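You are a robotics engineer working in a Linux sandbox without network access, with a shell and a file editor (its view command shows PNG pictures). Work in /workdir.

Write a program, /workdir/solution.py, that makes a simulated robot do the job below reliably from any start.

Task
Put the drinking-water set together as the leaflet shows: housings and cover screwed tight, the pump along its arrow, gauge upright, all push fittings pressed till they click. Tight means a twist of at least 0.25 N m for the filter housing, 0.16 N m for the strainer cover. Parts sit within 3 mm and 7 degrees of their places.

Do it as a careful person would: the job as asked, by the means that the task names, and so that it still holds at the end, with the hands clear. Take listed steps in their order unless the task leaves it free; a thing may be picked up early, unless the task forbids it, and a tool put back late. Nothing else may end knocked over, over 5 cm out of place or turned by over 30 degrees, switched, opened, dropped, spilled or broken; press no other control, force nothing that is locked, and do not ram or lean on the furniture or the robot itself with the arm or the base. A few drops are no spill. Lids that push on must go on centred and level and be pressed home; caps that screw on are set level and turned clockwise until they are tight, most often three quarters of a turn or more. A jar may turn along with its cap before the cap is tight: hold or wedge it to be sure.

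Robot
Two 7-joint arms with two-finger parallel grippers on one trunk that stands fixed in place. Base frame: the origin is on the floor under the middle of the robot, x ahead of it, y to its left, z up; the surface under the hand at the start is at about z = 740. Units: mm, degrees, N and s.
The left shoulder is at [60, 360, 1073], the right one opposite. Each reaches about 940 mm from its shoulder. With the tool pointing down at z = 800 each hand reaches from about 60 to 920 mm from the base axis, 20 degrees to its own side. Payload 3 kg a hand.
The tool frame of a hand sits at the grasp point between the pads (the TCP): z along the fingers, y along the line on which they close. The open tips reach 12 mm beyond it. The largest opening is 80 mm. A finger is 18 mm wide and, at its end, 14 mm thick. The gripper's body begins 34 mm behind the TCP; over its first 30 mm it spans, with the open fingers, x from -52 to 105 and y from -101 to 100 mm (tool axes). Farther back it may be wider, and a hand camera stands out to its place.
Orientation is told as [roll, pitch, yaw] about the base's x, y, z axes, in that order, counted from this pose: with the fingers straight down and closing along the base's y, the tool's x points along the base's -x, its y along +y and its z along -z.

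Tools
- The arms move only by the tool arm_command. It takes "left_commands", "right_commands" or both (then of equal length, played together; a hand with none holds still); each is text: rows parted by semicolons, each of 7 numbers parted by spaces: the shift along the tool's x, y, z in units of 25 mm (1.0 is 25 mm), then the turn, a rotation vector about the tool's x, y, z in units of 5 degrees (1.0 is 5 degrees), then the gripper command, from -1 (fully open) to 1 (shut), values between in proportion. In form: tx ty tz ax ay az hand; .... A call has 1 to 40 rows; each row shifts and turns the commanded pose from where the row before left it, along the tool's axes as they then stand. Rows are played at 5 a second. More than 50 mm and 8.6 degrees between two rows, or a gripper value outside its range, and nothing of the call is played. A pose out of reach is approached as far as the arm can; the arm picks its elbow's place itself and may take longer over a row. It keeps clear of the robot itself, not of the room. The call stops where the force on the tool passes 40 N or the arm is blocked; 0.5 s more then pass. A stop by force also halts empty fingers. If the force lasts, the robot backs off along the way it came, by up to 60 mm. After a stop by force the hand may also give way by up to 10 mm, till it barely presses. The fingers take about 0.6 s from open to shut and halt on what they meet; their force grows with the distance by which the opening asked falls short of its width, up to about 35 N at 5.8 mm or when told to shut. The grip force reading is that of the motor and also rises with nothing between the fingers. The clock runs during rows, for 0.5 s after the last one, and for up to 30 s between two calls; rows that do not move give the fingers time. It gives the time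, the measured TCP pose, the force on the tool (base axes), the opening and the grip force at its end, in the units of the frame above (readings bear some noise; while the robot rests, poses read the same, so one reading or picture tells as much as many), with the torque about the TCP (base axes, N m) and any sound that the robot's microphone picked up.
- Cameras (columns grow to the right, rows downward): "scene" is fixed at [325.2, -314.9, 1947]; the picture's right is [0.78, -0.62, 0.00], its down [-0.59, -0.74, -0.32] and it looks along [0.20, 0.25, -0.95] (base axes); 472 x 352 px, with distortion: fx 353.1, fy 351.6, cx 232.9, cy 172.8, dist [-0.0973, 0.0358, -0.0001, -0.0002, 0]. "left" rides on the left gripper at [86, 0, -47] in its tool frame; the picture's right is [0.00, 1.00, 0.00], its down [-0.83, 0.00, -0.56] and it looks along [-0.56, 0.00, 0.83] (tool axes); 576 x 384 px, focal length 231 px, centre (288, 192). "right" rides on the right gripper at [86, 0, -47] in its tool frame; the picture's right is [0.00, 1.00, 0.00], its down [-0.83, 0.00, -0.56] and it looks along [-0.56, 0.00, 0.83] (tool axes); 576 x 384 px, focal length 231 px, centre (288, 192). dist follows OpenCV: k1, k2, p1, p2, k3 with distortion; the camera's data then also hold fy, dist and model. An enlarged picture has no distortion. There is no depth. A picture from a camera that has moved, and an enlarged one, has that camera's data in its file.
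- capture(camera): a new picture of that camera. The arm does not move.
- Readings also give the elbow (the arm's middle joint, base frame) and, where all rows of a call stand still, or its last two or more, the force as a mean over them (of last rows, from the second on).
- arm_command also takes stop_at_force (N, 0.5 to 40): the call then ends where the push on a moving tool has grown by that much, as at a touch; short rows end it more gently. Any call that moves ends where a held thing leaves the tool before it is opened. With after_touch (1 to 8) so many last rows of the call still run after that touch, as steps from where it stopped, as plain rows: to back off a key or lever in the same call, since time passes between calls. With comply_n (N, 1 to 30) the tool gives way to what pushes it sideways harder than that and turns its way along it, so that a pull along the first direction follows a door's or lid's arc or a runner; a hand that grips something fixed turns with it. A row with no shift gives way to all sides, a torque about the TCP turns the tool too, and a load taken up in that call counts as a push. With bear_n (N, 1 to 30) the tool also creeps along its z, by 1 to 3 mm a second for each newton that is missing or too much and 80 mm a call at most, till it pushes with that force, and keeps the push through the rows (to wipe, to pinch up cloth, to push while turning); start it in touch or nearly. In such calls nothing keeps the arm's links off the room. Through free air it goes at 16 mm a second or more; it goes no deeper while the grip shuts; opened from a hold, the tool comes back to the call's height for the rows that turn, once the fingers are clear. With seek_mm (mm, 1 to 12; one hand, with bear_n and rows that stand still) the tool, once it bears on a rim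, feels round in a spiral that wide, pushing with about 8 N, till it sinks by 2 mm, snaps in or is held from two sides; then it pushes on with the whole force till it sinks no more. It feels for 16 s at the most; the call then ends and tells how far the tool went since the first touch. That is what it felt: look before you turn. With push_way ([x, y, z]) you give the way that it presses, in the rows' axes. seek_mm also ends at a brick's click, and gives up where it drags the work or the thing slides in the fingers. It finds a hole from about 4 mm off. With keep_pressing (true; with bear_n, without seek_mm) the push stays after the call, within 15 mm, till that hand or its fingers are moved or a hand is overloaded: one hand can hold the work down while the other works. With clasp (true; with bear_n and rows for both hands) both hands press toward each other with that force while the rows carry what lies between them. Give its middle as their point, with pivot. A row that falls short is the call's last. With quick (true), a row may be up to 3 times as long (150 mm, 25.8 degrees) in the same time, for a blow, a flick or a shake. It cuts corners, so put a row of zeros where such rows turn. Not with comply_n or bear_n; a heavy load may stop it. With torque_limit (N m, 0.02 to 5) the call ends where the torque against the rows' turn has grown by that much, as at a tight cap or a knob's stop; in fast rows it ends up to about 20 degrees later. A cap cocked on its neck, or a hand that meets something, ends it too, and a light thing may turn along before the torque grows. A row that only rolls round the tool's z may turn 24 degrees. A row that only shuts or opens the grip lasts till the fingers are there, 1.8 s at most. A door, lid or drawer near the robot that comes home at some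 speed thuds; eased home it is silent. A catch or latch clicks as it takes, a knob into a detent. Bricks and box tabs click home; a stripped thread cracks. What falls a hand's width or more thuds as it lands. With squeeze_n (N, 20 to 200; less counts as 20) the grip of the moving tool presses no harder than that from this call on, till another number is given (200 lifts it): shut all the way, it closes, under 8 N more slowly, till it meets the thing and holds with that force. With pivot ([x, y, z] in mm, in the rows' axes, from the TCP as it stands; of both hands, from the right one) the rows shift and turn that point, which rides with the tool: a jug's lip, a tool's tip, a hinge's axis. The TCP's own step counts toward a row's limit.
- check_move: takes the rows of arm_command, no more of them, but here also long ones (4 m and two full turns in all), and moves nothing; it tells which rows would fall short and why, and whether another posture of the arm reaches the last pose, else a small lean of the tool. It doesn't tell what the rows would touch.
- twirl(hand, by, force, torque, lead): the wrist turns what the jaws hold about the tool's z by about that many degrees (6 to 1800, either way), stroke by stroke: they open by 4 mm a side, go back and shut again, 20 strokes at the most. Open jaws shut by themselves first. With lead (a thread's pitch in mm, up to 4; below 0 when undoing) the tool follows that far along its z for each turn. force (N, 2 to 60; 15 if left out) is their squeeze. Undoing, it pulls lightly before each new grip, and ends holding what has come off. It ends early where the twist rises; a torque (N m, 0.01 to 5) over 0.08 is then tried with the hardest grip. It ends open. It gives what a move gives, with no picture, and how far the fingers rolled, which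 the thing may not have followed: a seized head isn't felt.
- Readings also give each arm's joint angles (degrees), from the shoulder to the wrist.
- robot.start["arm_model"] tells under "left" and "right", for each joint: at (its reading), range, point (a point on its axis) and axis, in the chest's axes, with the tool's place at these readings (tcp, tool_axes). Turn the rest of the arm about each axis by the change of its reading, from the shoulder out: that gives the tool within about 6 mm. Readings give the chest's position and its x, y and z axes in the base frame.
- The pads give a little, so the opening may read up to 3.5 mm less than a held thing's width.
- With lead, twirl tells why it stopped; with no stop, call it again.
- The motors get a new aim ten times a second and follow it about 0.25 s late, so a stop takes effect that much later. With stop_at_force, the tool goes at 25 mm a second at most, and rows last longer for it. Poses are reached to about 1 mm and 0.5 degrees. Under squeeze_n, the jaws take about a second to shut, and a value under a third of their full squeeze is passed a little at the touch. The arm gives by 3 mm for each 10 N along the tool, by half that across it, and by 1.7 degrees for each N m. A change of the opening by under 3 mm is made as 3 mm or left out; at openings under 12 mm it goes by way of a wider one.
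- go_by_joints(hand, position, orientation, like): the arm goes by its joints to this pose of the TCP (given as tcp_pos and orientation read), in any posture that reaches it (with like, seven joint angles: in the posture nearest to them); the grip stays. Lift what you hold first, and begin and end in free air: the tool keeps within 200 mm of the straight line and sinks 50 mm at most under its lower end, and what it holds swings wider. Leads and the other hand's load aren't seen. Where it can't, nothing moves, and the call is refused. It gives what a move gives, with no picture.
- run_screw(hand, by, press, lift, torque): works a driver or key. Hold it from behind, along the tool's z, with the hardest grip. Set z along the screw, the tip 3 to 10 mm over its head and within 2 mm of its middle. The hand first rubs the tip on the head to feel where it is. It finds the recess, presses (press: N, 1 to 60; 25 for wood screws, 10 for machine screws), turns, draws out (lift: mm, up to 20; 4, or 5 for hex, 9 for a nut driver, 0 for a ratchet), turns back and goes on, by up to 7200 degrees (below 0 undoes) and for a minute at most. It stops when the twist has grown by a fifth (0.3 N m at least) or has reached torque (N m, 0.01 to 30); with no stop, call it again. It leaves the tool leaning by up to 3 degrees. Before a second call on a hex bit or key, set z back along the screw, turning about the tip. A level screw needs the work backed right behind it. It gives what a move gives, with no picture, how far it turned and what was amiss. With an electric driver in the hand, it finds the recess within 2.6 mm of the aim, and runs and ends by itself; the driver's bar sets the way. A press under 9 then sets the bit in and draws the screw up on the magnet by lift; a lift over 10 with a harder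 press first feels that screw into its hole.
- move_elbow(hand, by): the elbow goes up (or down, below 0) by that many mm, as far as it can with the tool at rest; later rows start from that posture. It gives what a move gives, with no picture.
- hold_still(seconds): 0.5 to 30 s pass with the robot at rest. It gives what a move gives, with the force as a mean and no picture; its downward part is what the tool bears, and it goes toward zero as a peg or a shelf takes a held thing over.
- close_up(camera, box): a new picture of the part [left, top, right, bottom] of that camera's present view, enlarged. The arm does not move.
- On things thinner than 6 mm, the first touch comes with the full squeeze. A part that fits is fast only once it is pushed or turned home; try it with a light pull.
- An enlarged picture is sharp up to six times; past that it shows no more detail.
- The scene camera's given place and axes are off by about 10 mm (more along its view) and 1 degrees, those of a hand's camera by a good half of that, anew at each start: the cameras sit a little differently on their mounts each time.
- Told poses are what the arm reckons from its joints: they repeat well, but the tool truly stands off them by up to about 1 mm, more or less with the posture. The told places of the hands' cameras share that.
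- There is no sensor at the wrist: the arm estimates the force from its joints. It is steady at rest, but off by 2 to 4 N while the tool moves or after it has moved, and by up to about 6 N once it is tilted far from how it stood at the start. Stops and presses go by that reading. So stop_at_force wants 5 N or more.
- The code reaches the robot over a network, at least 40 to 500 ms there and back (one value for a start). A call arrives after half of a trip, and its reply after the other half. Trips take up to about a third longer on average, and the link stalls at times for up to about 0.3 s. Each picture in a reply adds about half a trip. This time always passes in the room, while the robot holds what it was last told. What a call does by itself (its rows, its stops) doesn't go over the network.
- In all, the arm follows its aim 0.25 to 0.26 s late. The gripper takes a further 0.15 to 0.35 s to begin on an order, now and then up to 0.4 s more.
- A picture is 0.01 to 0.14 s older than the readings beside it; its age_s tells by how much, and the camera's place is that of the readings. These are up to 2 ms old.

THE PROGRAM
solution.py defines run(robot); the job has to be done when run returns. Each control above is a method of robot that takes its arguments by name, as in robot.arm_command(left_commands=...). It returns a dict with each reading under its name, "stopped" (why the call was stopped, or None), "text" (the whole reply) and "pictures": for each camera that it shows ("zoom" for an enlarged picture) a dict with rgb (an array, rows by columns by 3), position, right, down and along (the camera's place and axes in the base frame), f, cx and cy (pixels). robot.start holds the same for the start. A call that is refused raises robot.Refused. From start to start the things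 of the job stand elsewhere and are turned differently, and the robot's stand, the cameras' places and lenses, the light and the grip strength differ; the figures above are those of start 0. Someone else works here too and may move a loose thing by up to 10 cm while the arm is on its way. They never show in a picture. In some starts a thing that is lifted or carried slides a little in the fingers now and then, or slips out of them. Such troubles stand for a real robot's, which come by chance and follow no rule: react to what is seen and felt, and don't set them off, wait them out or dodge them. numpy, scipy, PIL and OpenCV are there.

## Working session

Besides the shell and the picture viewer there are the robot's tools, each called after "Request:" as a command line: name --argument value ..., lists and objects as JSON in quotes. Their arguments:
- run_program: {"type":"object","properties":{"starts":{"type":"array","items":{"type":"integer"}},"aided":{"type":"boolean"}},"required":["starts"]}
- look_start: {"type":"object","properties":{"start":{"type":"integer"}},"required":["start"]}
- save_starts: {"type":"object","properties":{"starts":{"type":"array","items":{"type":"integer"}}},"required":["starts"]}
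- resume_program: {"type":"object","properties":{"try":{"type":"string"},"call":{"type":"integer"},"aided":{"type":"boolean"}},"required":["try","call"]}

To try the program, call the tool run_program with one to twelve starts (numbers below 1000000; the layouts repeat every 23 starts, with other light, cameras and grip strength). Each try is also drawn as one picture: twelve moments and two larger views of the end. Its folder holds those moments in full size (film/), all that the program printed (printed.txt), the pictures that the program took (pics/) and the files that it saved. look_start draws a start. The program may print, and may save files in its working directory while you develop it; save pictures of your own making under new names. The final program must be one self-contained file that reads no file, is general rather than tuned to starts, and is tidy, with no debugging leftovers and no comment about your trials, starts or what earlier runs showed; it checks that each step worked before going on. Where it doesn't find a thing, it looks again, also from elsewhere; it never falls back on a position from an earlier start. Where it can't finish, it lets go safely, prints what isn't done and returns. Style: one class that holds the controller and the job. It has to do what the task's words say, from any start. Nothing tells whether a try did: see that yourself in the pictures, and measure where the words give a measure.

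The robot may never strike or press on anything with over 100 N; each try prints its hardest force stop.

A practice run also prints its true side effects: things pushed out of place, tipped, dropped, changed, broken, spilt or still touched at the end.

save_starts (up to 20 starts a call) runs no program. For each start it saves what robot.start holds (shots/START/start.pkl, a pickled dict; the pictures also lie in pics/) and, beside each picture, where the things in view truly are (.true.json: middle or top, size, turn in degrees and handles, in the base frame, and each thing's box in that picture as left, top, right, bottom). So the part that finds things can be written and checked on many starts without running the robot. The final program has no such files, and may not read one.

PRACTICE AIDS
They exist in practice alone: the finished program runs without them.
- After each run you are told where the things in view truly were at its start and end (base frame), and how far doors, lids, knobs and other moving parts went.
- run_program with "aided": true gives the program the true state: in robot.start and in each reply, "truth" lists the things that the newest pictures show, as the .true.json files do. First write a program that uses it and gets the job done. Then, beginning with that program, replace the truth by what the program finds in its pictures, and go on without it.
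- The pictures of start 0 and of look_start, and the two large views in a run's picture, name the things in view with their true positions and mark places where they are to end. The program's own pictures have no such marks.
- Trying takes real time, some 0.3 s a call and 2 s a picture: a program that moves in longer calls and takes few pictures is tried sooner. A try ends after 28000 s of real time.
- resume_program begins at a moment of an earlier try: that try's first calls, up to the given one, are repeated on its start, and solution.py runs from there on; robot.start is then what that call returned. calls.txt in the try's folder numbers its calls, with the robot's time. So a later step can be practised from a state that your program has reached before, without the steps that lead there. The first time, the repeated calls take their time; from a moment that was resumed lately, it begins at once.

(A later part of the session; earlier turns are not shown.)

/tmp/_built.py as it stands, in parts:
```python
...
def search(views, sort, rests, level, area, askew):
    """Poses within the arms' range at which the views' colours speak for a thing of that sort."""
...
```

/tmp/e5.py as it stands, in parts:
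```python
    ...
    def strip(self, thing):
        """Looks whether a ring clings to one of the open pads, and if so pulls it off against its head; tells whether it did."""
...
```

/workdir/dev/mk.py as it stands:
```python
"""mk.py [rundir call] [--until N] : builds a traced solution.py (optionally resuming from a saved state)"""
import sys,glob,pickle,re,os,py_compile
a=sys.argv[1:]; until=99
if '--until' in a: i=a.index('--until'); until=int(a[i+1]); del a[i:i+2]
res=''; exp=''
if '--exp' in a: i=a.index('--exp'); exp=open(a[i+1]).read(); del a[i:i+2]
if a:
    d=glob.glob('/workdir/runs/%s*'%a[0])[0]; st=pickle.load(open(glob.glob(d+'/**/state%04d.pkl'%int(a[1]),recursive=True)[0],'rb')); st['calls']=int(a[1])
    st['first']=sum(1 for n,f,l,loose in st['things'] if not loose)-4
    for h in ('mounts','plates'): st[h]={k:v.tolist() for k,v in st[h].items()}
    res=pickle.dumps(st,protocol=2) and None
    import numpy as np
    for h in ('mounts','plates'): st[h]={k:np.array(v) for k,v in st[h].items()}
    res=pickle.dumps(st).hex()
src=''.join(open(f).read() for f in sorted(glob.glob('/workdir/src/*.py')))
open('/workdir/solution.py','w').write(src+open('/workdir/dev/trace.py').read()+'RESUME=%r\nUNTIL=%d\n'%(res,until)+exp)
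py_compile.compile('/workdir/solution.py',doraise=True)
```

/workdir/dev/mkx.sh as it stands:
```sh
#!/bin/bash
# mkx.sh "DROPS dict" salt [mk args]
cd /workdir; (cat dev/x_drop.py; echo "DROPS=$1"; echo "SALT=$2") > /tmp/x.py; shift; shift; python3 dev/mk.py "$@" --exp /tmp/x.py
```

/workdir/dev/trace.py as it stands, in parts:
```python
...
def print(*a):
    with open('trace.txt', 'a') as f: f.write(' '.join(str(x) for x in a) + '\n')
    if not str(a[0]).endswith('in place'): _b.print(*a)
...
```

```bash
cd /workdir; grep -v "fit pic" runs/071_start64/trace.txt | cut -c1-200
```

```text
seal ring: in place
seal ring: in place
seal ring: in place
white cartridge: in place
black cartridge: in place
orange cartridge: in place
filter housing: in place
filter housing: in place
filter housing: in place
strainer mesh: in place
strainer cover: in place
pump: in place
link pipe: in place
link pipe: in place
blue hose tail: in place
green hose tail: in place
> mount t=1411 c=792 16 gauge
  > bring t=1411 c=792 gauge right 0>0 mode 141 cost 0.4 last True from [ 451.5 -215.4  741.2] ax[  0.   0. 100.] yaw36 to [ 624.6 -190.3  774.1] ax[  0.  -0. 100.] yaw-0
      . arm_command {'squeeze_n': 200} c=806 t=1430.2 tcp [ 451.1 -215.3  775.6] F [-0.5 -0.6  0.6] w 37.0 heard None rolled None STOP None
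    < take True [ 451.2 -215.4  742. ] ax[  0.  -0. 100.] yaw34 w 37.0
DROPPED gauge [ 505.  -203.1  833.2] c=812
injected
  > seek t=1439 c=813 gauge
looking for the gauge
    > look_round t=1439 c=813 [ 504.9 -203.3  740. ]
    match gauge 0.33 0.50 True [ 504.8 -203.8  741. ] ax[ -0.  -0. 100.] yaw35
  < seek False [ 504.8 -203.8  741. ] ax[ -0.  -0. 100.] yaw35
  > bring t=1446 c=819 gauge right 0>0 mode 141 cost 0.3 last True from [ 504.8 -203.8  741. ] ax[ -0.  -0. 100.] yaw35 to [ 624.6 -190.3  774.1] ax[  0.  -0. 100.] yaw-0
      . arm_command {'squeeze_n': 200} c=831 t=1462.9 tcp [ 504.6 -203.   776.1] F [-0.2  0.3 -0.2] w 37.0 heard None rolled None STOP None
    < take True [ 504.6 -203.7  742.4] ax[  0.  -0. 100.] yaw33 w 37.0
DROPPED gauge [ 521.7 -223.1  822.9] c=837
injected
  > seek t=1472 c=838 gauge
looking for the gauge
    > look_round t=1472 c=838 [ 522.  -223.3  740. ]
    match gauge 0.31 0.50 True [ 521.7 -223.5  740.7] ax[ -0.  -0. 100.] yaw34
  < seek False [ 521.7 -223.5  740.7] ax[ -0.  -0. 100.] yaw34
  > bring t=1481 c=844 gauge right 0>0 mode 141 cost 0.3 last True from [ 521.7 -223.5  740.7] ax[ -0.  -0. 100.] yaw34 to [ 624.6 -190.3  774.1] ax[  0.  -0. 100.] yaw-0
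      . arm_command {'squeeze_n': 200} c=856 t=1495.1 tcp [ 521.2 -223.5  775.6] F [0.4 0.9 0.5] w 37.0 heard None rolled None STOP None
    < take True [ 521.4 -223.4  742. ] ax[  0.  -0. 100.] yaw33 w 37.0
    . arm_command {} c=858 t=1497.7 tcp [ 520.7 -223.2  850.9] F [ 0.2 -0.1 -0.6] w 14.6 heard None rolled None STOP the held thing left the tool; the commanded pose
the arm was stopped: stopped in row 2 (right hand): the held thing left the tool; the commanded pose is now the measured one
  > seek t=1499 c=859 gauge
looking for the gauge
    > look_round t=1499 c=859 [ 521.  -223.1  740. ]
    match gauge 0.30 0.50 True [ 518.9 -222.6  741. ] ax[  0.  -0. 100.] yaw25
  < seek False [ 518.9 -222.6  741. ] ax[  0.  -0. 100.] yaw25
  > bring t=1507 c=865 gauge right 0>0 mode 141 cost 0.3 last True from [ 518.9 -222.6  741. ] ax[  0.  -0. 100.] yaw25 to [ 624.6 -190.3  774.1] ax[  0.  -0. 100.] yaw-0
      . arm_command {'squeeze_n': 200} c=877 t=1521.6 tcp [ 519.  -222.2  775.2] F [-0.4  0.   1. ] w 37.0 heard None rolled None STOP None
    < take True [ 519.1 -222.4  742.2] ax[  0.   0. 100.] yaw25 w 37.0
    . arm_command {} c=881 t=1526.6 tcp [ 541.  -214.6  858.1] F [ 0.2 -0.6  0.2] w 79.7 heard thud rolled None STOP None
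DROPPED gauge [ 541.  -214.6  825.1] c=883
injected
  > seek t=1530 c=884 gauge
looking for the gauge
    > look_round t=1530 c=884 [ 540.9 -214.9  740. ]
    match gauge 0.70 0.37 True [ 541.8 -224.4  760.7] ax[ 18. -98.  -0.] yaw96
  < seek False [ 541.1 -224.4  765.7] ax[ 21. -97. -11.] yaw104
  > bring t=1538 c=890 gauge right 41h>55l mode 33 cost 8.1 last True from [ 541.1 -224.4  765.7] ax[ 21. -97. -11.] yaw104 to [ 624.6 -190.3  774.1] ax[  0.  -0. 100.] yaw30
      . arm_command {'squeeze_n': 200} c=899 t=1553.9 tcp [ 548.9 -257.5  766.1] F [0.3 1.4 0.9] w 36.7 heard None rolled None STOP None
    < take True [ 541.8 -225.5  766.5] ax[ 22. -97. -10.] yaw104 w 36.7
    REFUSED go_by_joints it found no way there; nothing moved
      . arm_command {'stop_at_force': 7} c=907 t=1566.6 tcp [ 620.  -193.6  817. ] F [1.1 0.9 0.9] w 36.7 heard None rolled None STOP the force on the tool changed by as much as was 
      . arm_command {'stop_at_force': 7} c=908 t=1567.8 tcp [ 619.5 -193.8  816.8] F [0.2 1.5 0.3] w 36.7 heard None rolled None STOP the force on the tool changed by as much as was 
    < lower False off [-0.1  0.3  9.8] F [0.2 1.5 0.3]
      . arm_command {'stop_at_force': 7} c=917 t=1577.9 tcp [ 620.4 -194.1  817.2] F [0.7 1.1 2.2] w 36.7 heard None rolled None STOP the force on the tool changed by as much as was 
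      . arm_command {'bear_n': 8, 'seek_mm': 4, 'push_way': [0.8079898838980306, -0.001028341115572734, 0.5891954599561994]} c=918 t=1582.2 tcp [ 618.3 -195.   804.6] F [1.1 1.8 3.2] w 36.8 heard None
    < lower True off [-2.  -0.9 -3. ] F [0.9 1.8 3. ]
  < bring True
  < fasten None [-0.4 -1.1  3.1]
  > bring t=1586 c=923 gauge right 0>0 mode 146 cost 2.9 last True from [ 624.2 -191.3  773.2] ax[  0.   0. 100.] yaw134 to [ 624.6 -190.3  774.1] ax[  0.  -0. 100.] yaw-0
      . arm_command {'squeeze_n': 200} c=933 t=1600.4 tcp [ 625.2 -190.6  805.9] F [ 0.4  0.6 -0.2] w 37.0 heard None rolled None STOP None
    < take True [ 625.1 -190.1  773.3] ax[ -0.   0. 100.] yaw135 w 37.0
      . arm_command {'stop_at_force': 7} c=942 t=1613.7 tcp [ 625.3 -190.9  806.2] F [0.2 0.2 1.3] w 37.0 heard None rolled None STOP the force on the tool changed by as much as was 
    < lower True off [ 0.3 -0.4 -0.3] F [0.2 0.2 1.3]
  < bring True
    > press t=1617 c=946 
      . arm_command {'stop_at_force': 6} c=954 t=1629.4 tcp [ 624.  -190.9  823.8] F [0.7 0.5 0.5] w 0.0 heard None rolled None STOP the force on the tool changed by as much as was 
      . arm_command {'bear_n': 16, 'push_way': [1.0842021724855044e-19, 0.0017453283658983086, 0.9999984769132876]} c=955 t=1631.6 tcp [ 624.3 -190.8  823.6] F [-5.5 -1.3 15.3] w 0.0 heard None rolled
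      . arm_command {'bear_n': 24, 'push_way': [-0.0017453283658983088, 0.001745325707611866, 0.9999969538288951]} c=956 t=1633.8 tcp [ 623.8 -191.   822.7] F [-9.5 -3.  23.6] w 0.0 heard snap rolled 
    < press True
  < fasten True [ 0.9 -0.5  3.6]
< mount True
gauge: in place
the set is together
cpu 13 calls 959
```

View /workdir/runs/071_start64/film.png

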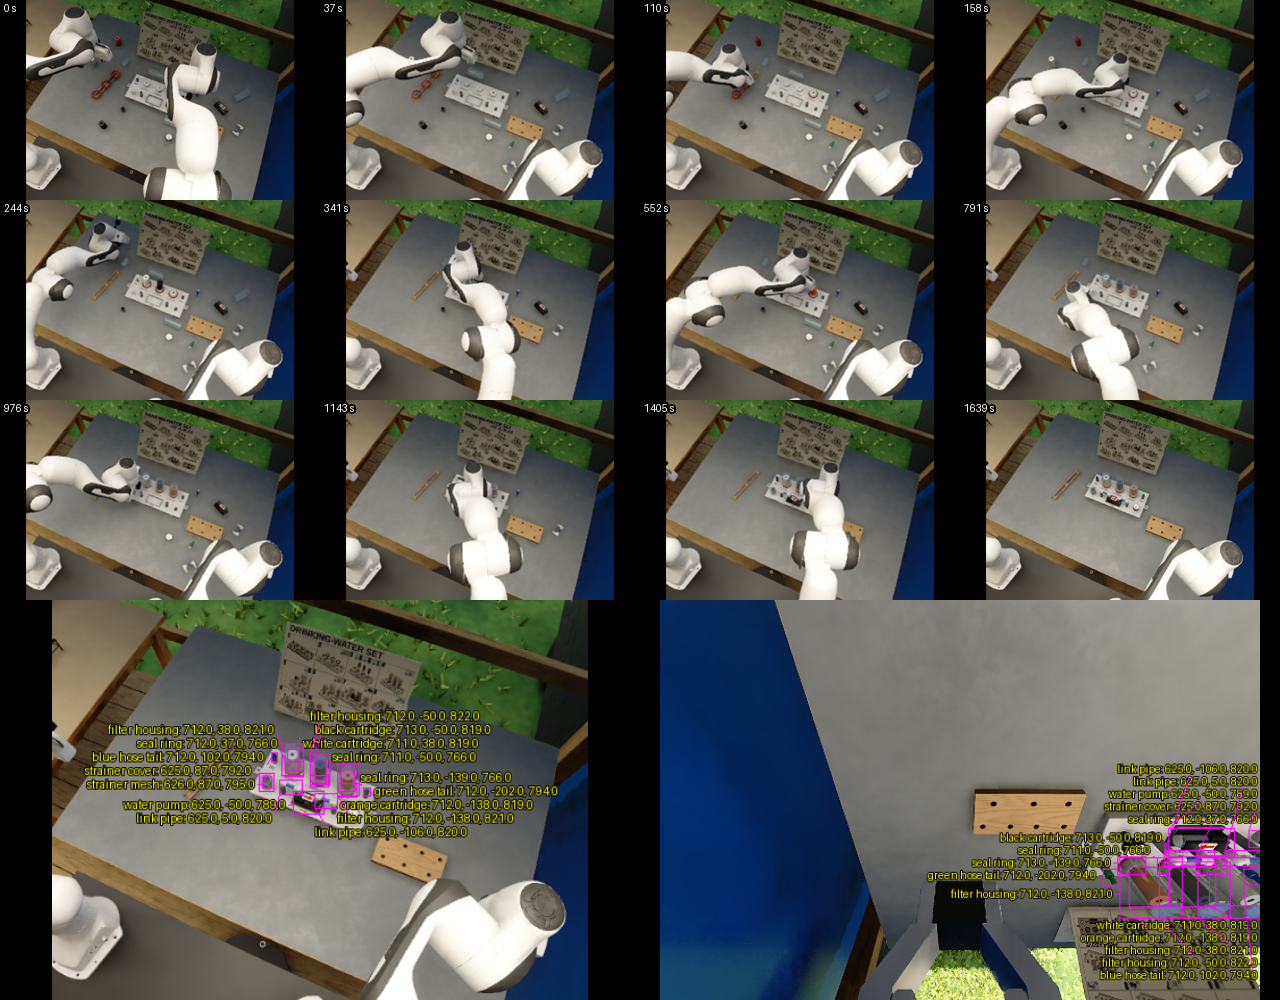

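```bash
cd /workdir; dev/mkx.sh "{'ring':(1,2,'plate')}" 1 --until 3
```

```text
(no output)
```

Request:
run_program --starts '[0,1,2,68]'

```text
start 0: the program ran to its end; ended at 367 s after 210 calls; force stops 0; side effects: none; picture: runs/072_start0/film.png
truly, at the start (base frame, mm): seal ring middle [522.0, 329.0, 750.0], turned -96.0 degrees; white cartridge middle [604.0, 225.0, 775.0], turned -85.0 degrees; seal ring middle [612.0, 319.0, 750.0], turned -96.0 degrees; black cartridge middle [384.0, 249.0, 775.0], turned -12.0 degrees; seal ring middle [701.0, 309.0, 750.0], turned -96.0 degrees; orange cartridge middle [819.0, 322.0, 775.0], turned -74.0 degrees; strainer mesh middle [583.0, 463.0, 757.0], turned 6.0 degrees; filter housing middle [918.0, -346.0, 768.0], turned 166.0 degrees; filter housing middle [815.0, -208.0, 768.0], turned -89.0 degrees; filter housing middle [466.0, 149.0, 768.0], turned 35.0 degrees; strainer cover middle [528.0, -16.0, 760.0], turned -29.0 degrees; water pump middle [715.0, -421.0, 765.0], turned -146.0 degrees; link pipe middle [449.0, -337.0, 748.0], turned -78.0 degrees; blue hose tail middle [456.0, -80.0, 749.0], turned 45.0 degrees; link pipe middle [890.0, -476.0, 748.0], turned 110.0 degrees; green hose tail middle [817.0, -488.0, 749.0], turned 60.0 degrees
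truly, at the end (base frame, mm): seal ring middle [713.0, -138.0, 766.0], turned 53.0 degrees; white cartridge middle [604.0, 225.0, 775.0], turned -85.0 degrees; seal ring middle [680.0, 82.0, 769.0], turned -68.0 degrees; black cartridge middle [384.0, 249.0, 775.0], turned -12.0 degrees; seal ring middle [714.0, 111.0, 766.0], turned -160.0 degrees; orange cartridge middle [819.0, 322.0, 775.0], turned -74.0 degrees; strainer mesh middle [583.0, 463.0, 757.0], turned 6.0 degrees; filter housing middle [918.0, -346.0, 768.0], turned 166.0 degrees; filter housing middle [815.0, -208.0, 768.0], turned -89.0 degrees; filter housing middle [466.0, 149.0, 768.0], turned 35.0 degrees; strainer cover middle [528.0, -16.0, 760.0], turned -29.0 degrees; water pump middle [715.0, -421.0, 765.0], turned -146.0 degrees; link pipe middle [449.0, -337.0, 748.0], turned -78.0 degrees; blue hose tail middle [456.0, -80.0, 749.0], turned 45.0 degrees; link pipe middle [890.0, -476.0, 748.0], turned 110.0 degrees; green hose tail middle [817.0, -488.0, 749.0], turned 60.0 degrees
DROPPED seal ring [ 709.8 -134.4  825.9] c=51
injected
looking for the seal ring
DROPPED seal ring [714.  110.5 839.3] c=175
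injected
looking for the seal ring
DROPPED seal ring [701.3  49.5 833.6] c=200
injected
looking for the seal ring
stopped: there is no way to fetch the seal ring
not done: seal ring, seal ring, white cartridge, black cartridge, orange cartridge, filter housing, filter housing, filter housing, strainer mesh, strainer cover, pump, link pipe, link pipe, blue hose tail, green hose tail, gauge
cpu 40 calls 210

start 1: the program ran to its end; ended at 405 s after 228 calls; force stops 0; side effects: none; picture: runs/072_start1/film.png
truly, at the start (base frame, mm): seal ring middle [564.0, 360.0, 750.0], turned -104.0 degrees; white cartridge middle [521.0, -33.0, 775.0], turned -39.0 degrees; seal ring middle [651.0, 338.0, 750.0], turned -104.0 degrees; black cartridge middle [657.0, 172.0, 775.0], turned -168.0 degrees; seal ring middle [738.0, 315.0, 750.0], turned -104.0 degrees; orange cartridge middle [523.0, 68.0, 775.0], turned 119.0 degrees; strainer mesh middle [827.0, 278.0, 757.0], turned 40.0 degrees; filter housing middle [797.0, -226.0, 768.0], turned 49.0 degrees; filter housing middle [740.0, -538.0, 768.0], turned 88.0 degrees; filter housing middle [764.0, 163.0, 768.0], turned -162.0 degrees; strainer cover middle [575.0, 204.0, 760.0], turned -115.0 degrees; water pump middle [851.0, -485.0, 765.0], turned -174.0 degrees; link pipe middle [514.0, -238.0, 748.0], turned 122.0 degrees; blue hose tail middle [806.0, -332.0, 749.0], turned -98.0 degrees; link pipe middle [702.0, -404.0, 748.0], turned 16.0 degrees; green hose tail middle [437.0, -349.0, 749.0], turned 107.0 degrees
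truly, at the end (base frame, mm): seal ring middle [680.0, -149.0, 771.0], turned -166.0 degrees; white cartridge middle [521.0, -33.0, 775.0], turned -39.0 degrees; seal ring middle [680.0, -142.0, 766.0], turned -134.0 degrees; black cartridge middle [657.0, 172.0, 775.0], turned -168.0 degrees; seal ring middle [587.0, -133.0, 768.0], turned -173.0 degrees; orange cartridge middle [523.0, 68.0, 775.0], turned 119.0 degrees; strainer mesh middle [827.0, 278.0, 757.0], turned 40.0 degrees; filter housing middle [797.0, -226.0, 768.0], turned 49.0 degrees; filter housing middle [740.0, -538.0, 768.0], turned 88.0 degrees; filter housing middle [764.0, 163.0, 768.0], turned -162.0 degrees; strainer cover middle [575.0, 204.0, 760.0], turned -115.0 degrees; water pump middle [851.0, -485.0, 765.0], turned -174.0 degrees; link pipe middle [514.0, -238.0, 748.0], turned 122.0 degrees; blue hose tail middle [806.0, -332.0, 749.0], turned -98.0 degrees; link pipe middle [702.0, -404.0, 748.0], turned 16.0 degrees; green hose tail middle [437.0, -349.0, 749.0], turned 107.0 degrees
DROPPED seal ring [ 608.3 -157.3  840.9] c=74
injected
looking for the seal ring
DROPPED seal ring [ 676.9 -133.2  831.3] c=128
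injected
looking for the seal ring
DROPPED seal ring [ 681.5 -151.6  841.2] c=180
injected
looking for the seal ring
stopped: there is no way to fetch the seal ring
not done: seal ring, seal ring, seal ring, white cartridge, black cartridge, orange cartridge, filter housing, filter housing, filter housing, strainer mesh, strainer cover, pump, link pipe, link pipe, blue hose tail, green hose tail, gauge
cpu 55 calls 228

start 2: the program ran to its end; ended at 176 s after 89 calls; force stops 0; side effects: none; picture: runs/072_start2/film.png
truly, at the start (base frame, mm): seal ring middle [632.0, 368.0, 750.0], turned -84.0 degrees; white cartridge middle [418.0, 268.0, 775.0], turned -25.0 degrees; seal ring middle [721.0, 377.0, 750.0], turned -84.0 degrees; black cartridge middle [513.0, 27.0, 775.0], turned -31.0 degrees; seal ring middle [811.0, 386.0, 750.0], turned -84.0 degrees; orange cartridge middle [547.0, 213.0, 775.0], turned 63.0 degrees; strainer mesh middle [542.0, 97.0, 757.0], turned -147.0 degrees; filter housing middle [819.0, -36.0, 768.0], turned -147.0 degrees; filter housing middle [829.0, -244.0, 768.0], turned 55.0 degrees; filter housing middle [788.0, 212.0, 768.0], turned 46.0 degrees; strainer cover middle [785.0, 67.0, 760.0], turned -3.0 degrees; water pump middle [453.0, -173.0, 765.0], turned -152.0 degrees; link pipe middle [852.0, -377.0, 748.0], turned -113.0 degrees; blue hose tail middle [544.0, -225.0, 749.0], turned -48.0 degrees; link pipe middle [741.0, -389.0, 748.0], turned 137.0 degrees; green hose tail middle [426.0, -305.0, 749.0], turned 40.0 degrees
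truly, at the end (base frame, mm): seal ring middle [699.0, -81.0, 778.0], turned -22.0 degrees; white cartridge middle [418.0, 268.0, 775.0], turned -25.0 degrees; seal ring middle [721.0, 377.0, 750.0], turned -84.0 degrees; black cartridge middle [513.0, 27.0, 775.0], turned -31.0 degrees; seal ring middle [811.0, 386.0, 750.0], turned -84.0 degrees; orange cartridge middle [547.0, 213.0, 775.0], turned 63.0 degrees; strainer mesh middle [542.0, 97.0, 757.0], turned -147.0 degrees; filter housing middle [394.0, 34.0, 767.0], turned -149.0 degrees; filter housing middle [829.0, -244.0, 768.0], turned 55.0 degrees; filter housing middle [788.0, 212.0, 768.0], turned 46.0 degrees; strainer cover middle [785.0, 67.0, 760.0], turned -3.0 degrees; water pump middle [453.0, -173.0, 765.0], turned -152.0 degrees; link pipe middle [852.0, -377.0, 748.0], turned -113.0 degrees; blue hose tail middle [544.0, -225.0, 749.0], turned -48.0 degrees; link pipe middle [741.0, -389.0, 748.0], turned 137.0 degrees; green hose tail middle [426.0, -305.0, 749.0], turned 40.0 degrees
DROPPED seal ring [ 708.8 -117.6  837.6] c=86
injected
stopped: there is no room for the hand
the hand stays where it is: there is no room for the hand
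not done: seal ring, seal ring, seal ring, white cartridge, black cartridge, orange cartridge, filter housing, filter housing, filter housing, strainer mesh, strainer cover, pump, link pipe, link pipe, blue hose tail, green hose tail, gauge
cpu 45 calls 89

start 68: the program ran to its end; ended at 789 s after 467 calls; force stops 0; side effects: none; picture: runs/072_start68/film.png
truly, at the start (base frame, mm): seal ring middle [569.0, 282.0, 750.0], turned -99.0 degrees; white cartridge middle [591.0, 69.0, 775.0], turned -102.0 degrees; seal ring middle [658.0, 268.0, 750.0], turned -99.0 degrees; black cartridge middle [657.0, 352.0, 775.0], turned 21.0 degrees; seal ring middle [747.0, 254.0, 750.0], turned -99.0 degrees; orange cartridge middle [535.0, -104.0, 775.0], turned -86.0 degrees; strainer mesh middle [581.0, -25.0, 757.0], turned 2.0 degrees; filter housing middle [773.0, -496.0, 768.0], turned -104.0 degrees; filter housing middle [953.0, -495.0, 768.0], turned 12.0 degrees; filter housing middle [920.0, 216.0, 768.0], turned -176.0 degrees; strainer cover middle [875.0, -72.0, 760.0], turned 7.0 degrees; water pump middle [833.0, -392.0, 765.0], turned 37.0 degrees; link pipe middle [854.0, -225.0, 748.0], turned -64.0 degrees; blue hose tail middle [416.0, -404.0, 749.0], turned 67.0 degrees; link pipe middle [617.0, -313.0, 748.0], turned -78.0 degrees; green hose tail middle [491.0, -454.0, 749.0], turned -144.0 degrees
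truly, at the end (base frame, mm): 
DROPPED seal ring [ 751.8 -228.5  843.1] c=101
injected
looking for the seal ring
DROPPED seal ring [749.3 -65.2 825.4] c=211
injected
looking for the seal ring
DROPPED seal ring [690.8 -57.9 837.7] c=334
injected
looking for the seal ring
DROPPED seal ring [640.9  39.4 850.3] c=364
injected
looking for the seal ring
the set is together
cpu 61 calls 467
```

```bash
cd /workdir; for s in 0 1 2 68; do echo == $s; sed -n '/> mount/,$p' runs/072_start$s/trace.txt | grep -v "fit pic\|\. arm_command.*\(changed\|None$\)\|match seal ring None\|look_round\|^inj\|^looking\|in place" | cut -c1-170; done; tail -12 runs/072_start2/trace.txt | cut -c1-200
```

```text
== 0
> mount t=52 c=33 0 seal ring
  > bring t=52 c=33 seal ring left 15h>15h mode 3 cost 3.7 last True from [522.5 329.7 747.2] ax[ -0.   0. 100.] yaw-2 to [ 712.2 -138.   779.7] ax[  0.  -0. 100.] yaw-30
    < take True [522.1 329.3 747.2] ax[ -0.  -0. 100.] yaw-2 w 34.5
DROPPED seal ring [ 709.8 -134.4  825.9] c=51
  > seek t=102 c=53 seal ring
    match seal ring 0.70 0.62 True [ 711.4 -136.9  775.1] ax[-31.  32.  90.] yaw-60
    match seal ring 0.62 0.62 True [ 711.4 -136.9  775.1] ax[-31.  32.  90.] yaw-46
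    match seal ring 0.61 0.62 True [ 711.4 -136.9  775.1] ax[-31.  32.  90.] yaw-99
  < seek False [ 711.4 -136.9  775.1] ax[-31.  32.  89.] yaw-60
    > tuck t=177 c=98 
      hanging 0.66 high at -45
      hanging 0.74 high at -43
      hanging 0.62 high at -51
      hanging 0.70 high at -47
      hanging 0.65 high at 26
      hanging 0.48 high at 125
    < tuck True
  < fasten True [ 0. -0.  0.]
< mount True
> mount t=276 c=157 1 seal ring
  > bring t=276 c=157 seal ring left 0>0 mode 0 cost 2.4 last True from [701.4 309.6 747. ] ax[  0.  -0. 100.] yaw19 to [712.4  38.  779.8] ax[  0.  -0. 100.] yaw-75
    < take True [701.3 309.2 747.2] ax[ -0.  -0. 100.] yaw19 w 34.4
DROPPED seal ring [714.  110.5 839.3] c=175
  > seek t=305 c=177 seal ring
    match seal ring 0.39 0.69 True [712.7 110.6 740.3] ax[  0.  -0. 100.] yaw-0
  < seek False [712.7 110.6 740.3] ax[  0.  -0. 100.] yaw-0
  > bring t=315 c=183 seal ring left 44h>44h mode 7 cost 6.7 last True from [612.  319.5 747.4] ax[ -0.   0. 100.] yaw-14 to [712.4  38.  779.8] ax[  0.  -0. 100.] yaw-12
    < take True [611.6 318.7 747.5] ax[ -0.   0. 100.] yaw-14 w 34.6
DROPPED seal ring [701.3  49.5 833.6] c=200
  > seek t=344 c=202 seal ring
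    match seal ring 0.39 0.55 True [714.2 117.3 740. ] ax[ -0.   0. 100.] yaw-10
  < seek False [714.2 117.3 740. ] ax[ -0.   0. 100.] yaw-10
stopped: there is no way to fetch the seal ring
not done: seal ring, seal ring, white cartridge, black cartridge, orange cartridge, filter housing, filter housing, filter housing, strainer mesh, strainer cover, pump, l
cpu 40 calls 210
== 1
> mount t=55 c=32 0 seal ring
  > bring t=55 c=32 seal ring left 0>0 mode 8 cost 20.9 last False from [737.7 315.5 746.4] ax[  0.  -0. 100.] yaw10 to [ 490. -120.  740.] ax[  0.   0. 100.] yaw-75
    < take True [737.7 315.3 746.6] ax[  0.  -0. 100.] yaw10 w 35.0
    < lower True off [-0.3  0.4 -1.6] F [0.6 1.4 2.7]
  < bring False
  > bring t=117 c=54 seal ring right 0>0 mode 21 cost 8.4 last True from [ 490. -120.  740.] ax[  0.   0. 100.] yaw-75 to [ 712.  -189.2  780.6] ax[  0.   0. 100.] yaw60
    < take True [ 490.  -120.7  740.2] ax[ -0.  -0. 100.] yaw-75 w 35.0
DROPPED seal ring [ 608.3 -157.3  840.9] c=74
  > seek t=150 c=76 seal ring
    match seal ring 0.68 0.50 True [ 589.7 -131.3  740.4] ax[  0.   0. 100.] yaw21
  < seek False [ 589.7 -131.3  740.4] ax[  0.   0. 100.] yaw21
  > bring t=158 c=82 seal ring left 15h>15h mode 11 cost 21.7 last False from [650.5 337.9 746.6] ax[  0.   0. 100.] yaw14 to [450. 160. 740.] ax[  0.  -0. 100.] yaw135
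    < take True [650.5 337.6 746.5] ax[ -0.   0. 100.] yaw14 w 35.3
    < lower True off [-0.2  0.  -0.6] F [1.1 0.5 1.2]
  < bring False
  > bring t=194 c=105 seal ring right 0>0 mode 21 cost 8.4 last True from [450. 160. 740.] ax[  0.  -0. 100.] yaw135 to [ 712.  -189.2  780.6] ax[  0.   0. 100.] yaw60
    < take True [451.  159.3 740.2] ax[ -0.  -0. 100.] yaw135 w 34.6
DROPPED seal ring [ 676.9 -133.2  831.3] c=128
  > seek t=230 c=130 seal ring
    match seal ring 0.45 0.40 True [ 584.4 -132.9  740.2] ax[  0.   0. 100.] yaw10
  < seek False [ 584.4 -132.9  740.2] ax[  0.   0. 100.] yaw10
  > bring t=239 c=136 seal ring left 15h>15h mode 11 cost 21.7 last False from [563.1 360.5 746.9] ax[  0.   0. 100.] yaw-10 to [450. 160. 740.] ax[  0.  -0. 100.] yaw135
    < take True [563.  359.9 746.8] ax[ -0.   0. 100.] yaw-10 w 36.5
    < lower True off [-0.   0.1 -0.8] F [-0.2  1.   5.1]
  < bring False
  > bring t=271 c=157 seal ring right 0>0 mode 21 cost 8.4 last True from [450. 160. 740.] ax[  0.  -0. 100.] yaw135 to [ 712.  -189.2  780.6] ax[  0.   0. 100.] yaw60
    < take True [451.  158.8 740. ] ax[ -0.  -0. 100.] yaw135 w 34.6
DROPPED seal ring [ 681.5 -151.6  841.2] c=180
  > seek t=307 c=182 seal ring
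    match seal ring 0.89 0.57 True [ 680.4 -149.7  769.2] ax[ -3.  -3. 100.] yaw-69
    match seal ring 0.89 0.56 True [ 680.4 -149.7  769.2] ax[ -3.  -4. 100.] yaw46
    match seal ring 0.89 0.56 True [ 680.4 -149.7  769.3] ax[ -3.  -4. 100.] yaw-10
  < seek False [ 680.4 -149.7  769.4] ax[ -2.  -5. 100.] yaw-69
stopped: there is no way to fetch the seal ring
not done: seal ring, seal ring, seal ring, white cartridge, black cartridge, orange cartridge, filter housing, filter housing, filter housing, strainer mesh, strainer cov
cpu 55 calls 228
== 2
> mount t=134 c=65 0 seal ring
  > bring t=134 c=65 seal ring left 15h>15h mode 3 cost 4.4 last True from [630.1 368.5 749. ] ax[  0.   0. 100.] yaw21 to [ 711.6 -137.9  779.8] ax[  0.   0. 100.] yaw-3
    < take True [630.3 368.3 748.3] ax[  0.   0. 100.] yaw21 w 34.6
DROPPED seal ring [ 708.8 -117.6  837.6] c=86
  > set_down t=174 c=88 
stopped: there is no room for the hand
> set_down t=176 c=89 
the hand stays where it is: there is no room for the hand
not done: seal ring, seal ring, seal ring, white cartridge, black cartridge, orange cartridge, filter housing, filter housing, filter housing, strainer mesh, strainer cov
cpu 45 calls 89
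== 68
> mount t=162 c=83 0 seal ring
  > bring t=162 c=83 seal ring right 15h>15h mode 24 cost 9.9 last True from [569.5 283.1 746.4] ax[ -0.  -0. 100.] yaw0 to [ 762.2 -238.1  779.3] ax[  0.   0. 100.] yaw-
    < take True [569.3 282.7 746.7] ax[  0.  -0. 100.] yaw0 w 36.0
DROPPED seal ring [ 751.8 -228.5  843.1] c=101
  > seek t=192 c=103 seal ring
    match seal ring 0.69 0.66 True [ 762.2 -237.9  774.4] ax[-36.  23.  90.] yaw98
    match seal ring 0.68 0.66 True [ 762.2 -237.9  774.4] ax[-36.  23.  90.] yaw37
    match seal ring 0.61 0.66 True [ 762.2 -237.9  774.4] ax[-36.  23.  90.] yaw47
  < seek False [ 762.2 -237.9  774.5] ax[-36.  24.  90.] yaw98
    > tuck t=264 c=145 
      hanging 0.68 high at -29
      hanging 0.69 high at -48
      hanging 0.74 high at -41
      hanging 0.68 high at -48
      hanging 0.46 high at 33
    < tuck True
  < fasten True [0. 0. 0.]
< mount True
> mount t=339 c=191 1 seal ring
  > bring t=339 c=191 seal ring left 15h>15h mode 11 cost 10.0 last True from [748.  255.  746.1] ax[ -0.  -0. 100.] yaw0 to [762.5 -62.1 779.2] ax[  0.   0. 100.] yaw-30
    < take True [747.5 254.2 746.9] ax[ -0.  -0. 100.] yaw-0 w 34.0
DROPPED seal ring [749.3 -65.2 825.4] c=211
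  > seek t=374 c=213 seal ring
    match seal ring 0.72 0.61 True [760.4 -61.8 775.7] ax[-45.   9.  89.] yaw-144
    match seal ring 0.72 0.60 True [760.4 -61.8 775.7] ax[-45.   9.  89.] yaw-81
    match seal ring 0.71 0.60 True [760.4 -61.8 775.7] ax[-45.   9.  89.] yaw-45
  < seek False [760.4 -61.8 775.7] ax[-45.   9.  89.] yaw-81
    > tuck t=456 c=259 
      hanging 0.69 high at -11
      hanging 0.66 high at -37
      hanging 0.80 high at -119
      hanging 0.47 high at 147
    < tuck True
  < fasten True [0. 0. 0.]
< mount True
> mount t=508 c=290 2 seal ring
  > bring t=508 c=290 seal ring left 15h>15h mode 11 cost 22.7 last False from [658.5 268.9 746.9] ax[  0.   0. 100.] yaw-4 to [550. 170. 740.] ax[  0.  -0. 100.] yaw135
    < take True [658.3 268.2 747.1] ax[ -0.   0. 100.] yaw-4 w 34.0
    < lower True off [ 0.2  0.5 -0.9] F [-1.5 -1.3  2.9]
  < bring False
  > bring t=543 c=314 seal ring right 0>0 mode 21 cost 8.4 last True from [550. 170. 740.] ax[  0.  -0. 100.] yaw135 to [ 762.4 -150.1  779.2] ax[  0.   0. 100.] yaw60
      . arm_command {} c=329 t=565.6 tcp [550.9 170.3 768.7] F [ 0.  -0.8 -0.6] w 35.2 heard None rolled None STOP the held thing left the tool; the commanded pose
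    < take True [550.9 170.2 740. ] ax[ -0.  -0. 100.] yaw135 w 35.2
DROPPED seal ring [690.8 -57.9 837.7] c=334
  > seek t=575 c=336 seal ring
    match seal ring 0.37 0.36 True [556.6 160.1 747.7] ax[ -0.   0. 100.] yaw4
    match seal ring 0.52 0.45 True [552.6 169.8 740. ] ax[ -0.  -0. 100.] yaw10
    match seal ring 0.44 0.38 True [551.4 171.4 743.3] ax[  0.  -0. 100.] yaw21
    match seal ring 0.79 0.73 True [551.3 171.4 740. ] ax[ -0.  -0. 100.] yaw-16
  < seek False [551.3 171.4 740. ] ax[ -0.  -0. 100.] yaw-16
  > bring t=596 c=346 seal ring right 0>0 mode 21 cost 7.7 last True from [551.3 171.4 740. ] ax[ -0.  -0. 100.] yaw-16 to [ 762.4 -150.1  779.2] ax[  0.   0. 100.] yaw60
    < take True [551.1 171.2 740. ] ax[ -0.  -0. 100.] yaw-16 w 35.9
DROPPED seal ring [640.9  39.4 850.3] c=364
  > seek t=623 c=366 seal ring
    match seal ring 0.20 0.25 False [611.9  71.3 748.4] ax[  0.  -0. 100.] yaw-10
    match seal ring 0.13 0.22 False [614.   68.3 740. ] ax[  0.  -0. 100.] yaw10
    match seal ring 0.85 0.44 True [621.9  68.2 763.9] ax[78. 23. 58.] yaw-156
    match seal ring 0.19 0.31 False [619.4  67.8 763.4] ax[70. 19. 69.] yaw70
  < seek False [621.9  68.2 764.2] ax[78. 24. 58.] yaw-156
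  > bring t=702 c=409 seal ring left 41hr>15l mode 10 cost 24.0 last False from [621.9  68.2 764.2] ax[78. 24. 58.] yaw-156 to [550. 170. 740.] ax[  0.  -0. 100.] yaw-120
    < take True [621.6  68.5 763.3] ax[78. 21. 59.] yaw-157 w 34.4
    > replan_held t=733 c=428 grip off [ 0.1 -0.2  0.5] [-0.1  5.1 -0.2]
    < replan_held False
    < lower True off [-0.4 -0.9 -0.5] F [-1.4 -0.3 -0.3]
  < bring False
  > bring t=748 c=439 seal ring right 0>0 mode 21 cost 8.4 last True from [550. 170. 740.] ax[ -0.  -0. 100.] yaw-120 to [ 762.4 -150.1  779.2] ax[  0.   0. 100.] yaw60
    < take True [548.2 167.1 740. ] ax[ -0.  -0. 100.] yaw-120 w 34.6
      < lower True off [ 0.4  0.2 -3. ] F [0.2 0.3 2.9]
    < slip_on off [ 0.2  0.1 -3.9] w 56.1
  < bring True
    > tuck t=783 c=464 
      hanging 0.45 high at 62
    < tuck True
  < fasten True [-0.5  1.   0. ]
< mount True
the set is together
cpu 61 calls 467
      . arm_command {'squeeze_n': 200} c=79 t=159.2 tcp [630.8 368.1 756.4] F [-1.  -2.5  0.3] w 34.7 heard None rolled None STOP None
    < take True [630.3 368.3 748.3] ax[  0.   0. 100.] yaw21 w 34.6
DROPPED seal ring [ 708.8 -117.6  837.6] c=86
injected
  fit pic21  score 0.21 n183 [0.2 0.1 0.2 0.  0.2 0. ]
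  fit pic21  score 0.31 n183 [-2.6 -0.5 -4.3  0.2 17.3 -0. ]
  > set_down t=174 c=88 
stopped: there is no room for the hand
> set_down t=176 c=89 
the hand stays where it is: there is no room for the hand
not done: seal ring, seal ring, seal ring, white cartridge, black cartridge, orange cartridge, filter housing, filter housing, filter housing, strainer mesh, strainer cover, pump, link pipe, link pipe
cpu 45 calls 89
```

```bash
cd /workdir; cat > /tmp/t.py <<'E'
import glob,re,collections,numpy as np
S=[]
for f in sorted(glob.glob('/workdir/runs/0[4-9]*/trace.txt')):
    L=[l.strip() for l in open(f)]; ring=False
    for i,s in enumerate(L):
        if s.startswith('> bring'): ring='seal ring' in s
        if ring and s.startswith('< take True'):
            sc=[float(re.search(r'score ([\d.]+)',x).group(1)) for x in L[i+1:i+5] if x.startswith('fit') and 'plate' not in x][:2]
            if len(sc)==2: S.append((max(sc),f.split('/')[-2]))
print(len(S),sorted(S)[:25])
E
python3 /tmp/t.py
```

```text
143 [(0.14, '072_start0'), (0.15, '070_start68'), (0.16, '072_start68'), (0.18, '072_start1'), (0.18, '072_start68'), (0.18, '072_start68'), (0.2, '072_start0'), (0.21, '072_start68'), (0.24, '072_start1'), (0.26, '072_start0'), (0.26, '072_start1'), (0.31, '072_start2'), (0.34, '070_start47'), (0.5, '049_start28'), (0.5, '062_start26'), (0.52, '045_start3'), (0.52, '049_start35'), (0.53, '070_start51'), (0.55, '049_start28'), (0.55, '054_start40'), (0.56, '045_start3'), (0.56, '046_start15'), (0.56, '049_start27'), (0.56, '049_start35'), (0.56, '062_start36')]
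```

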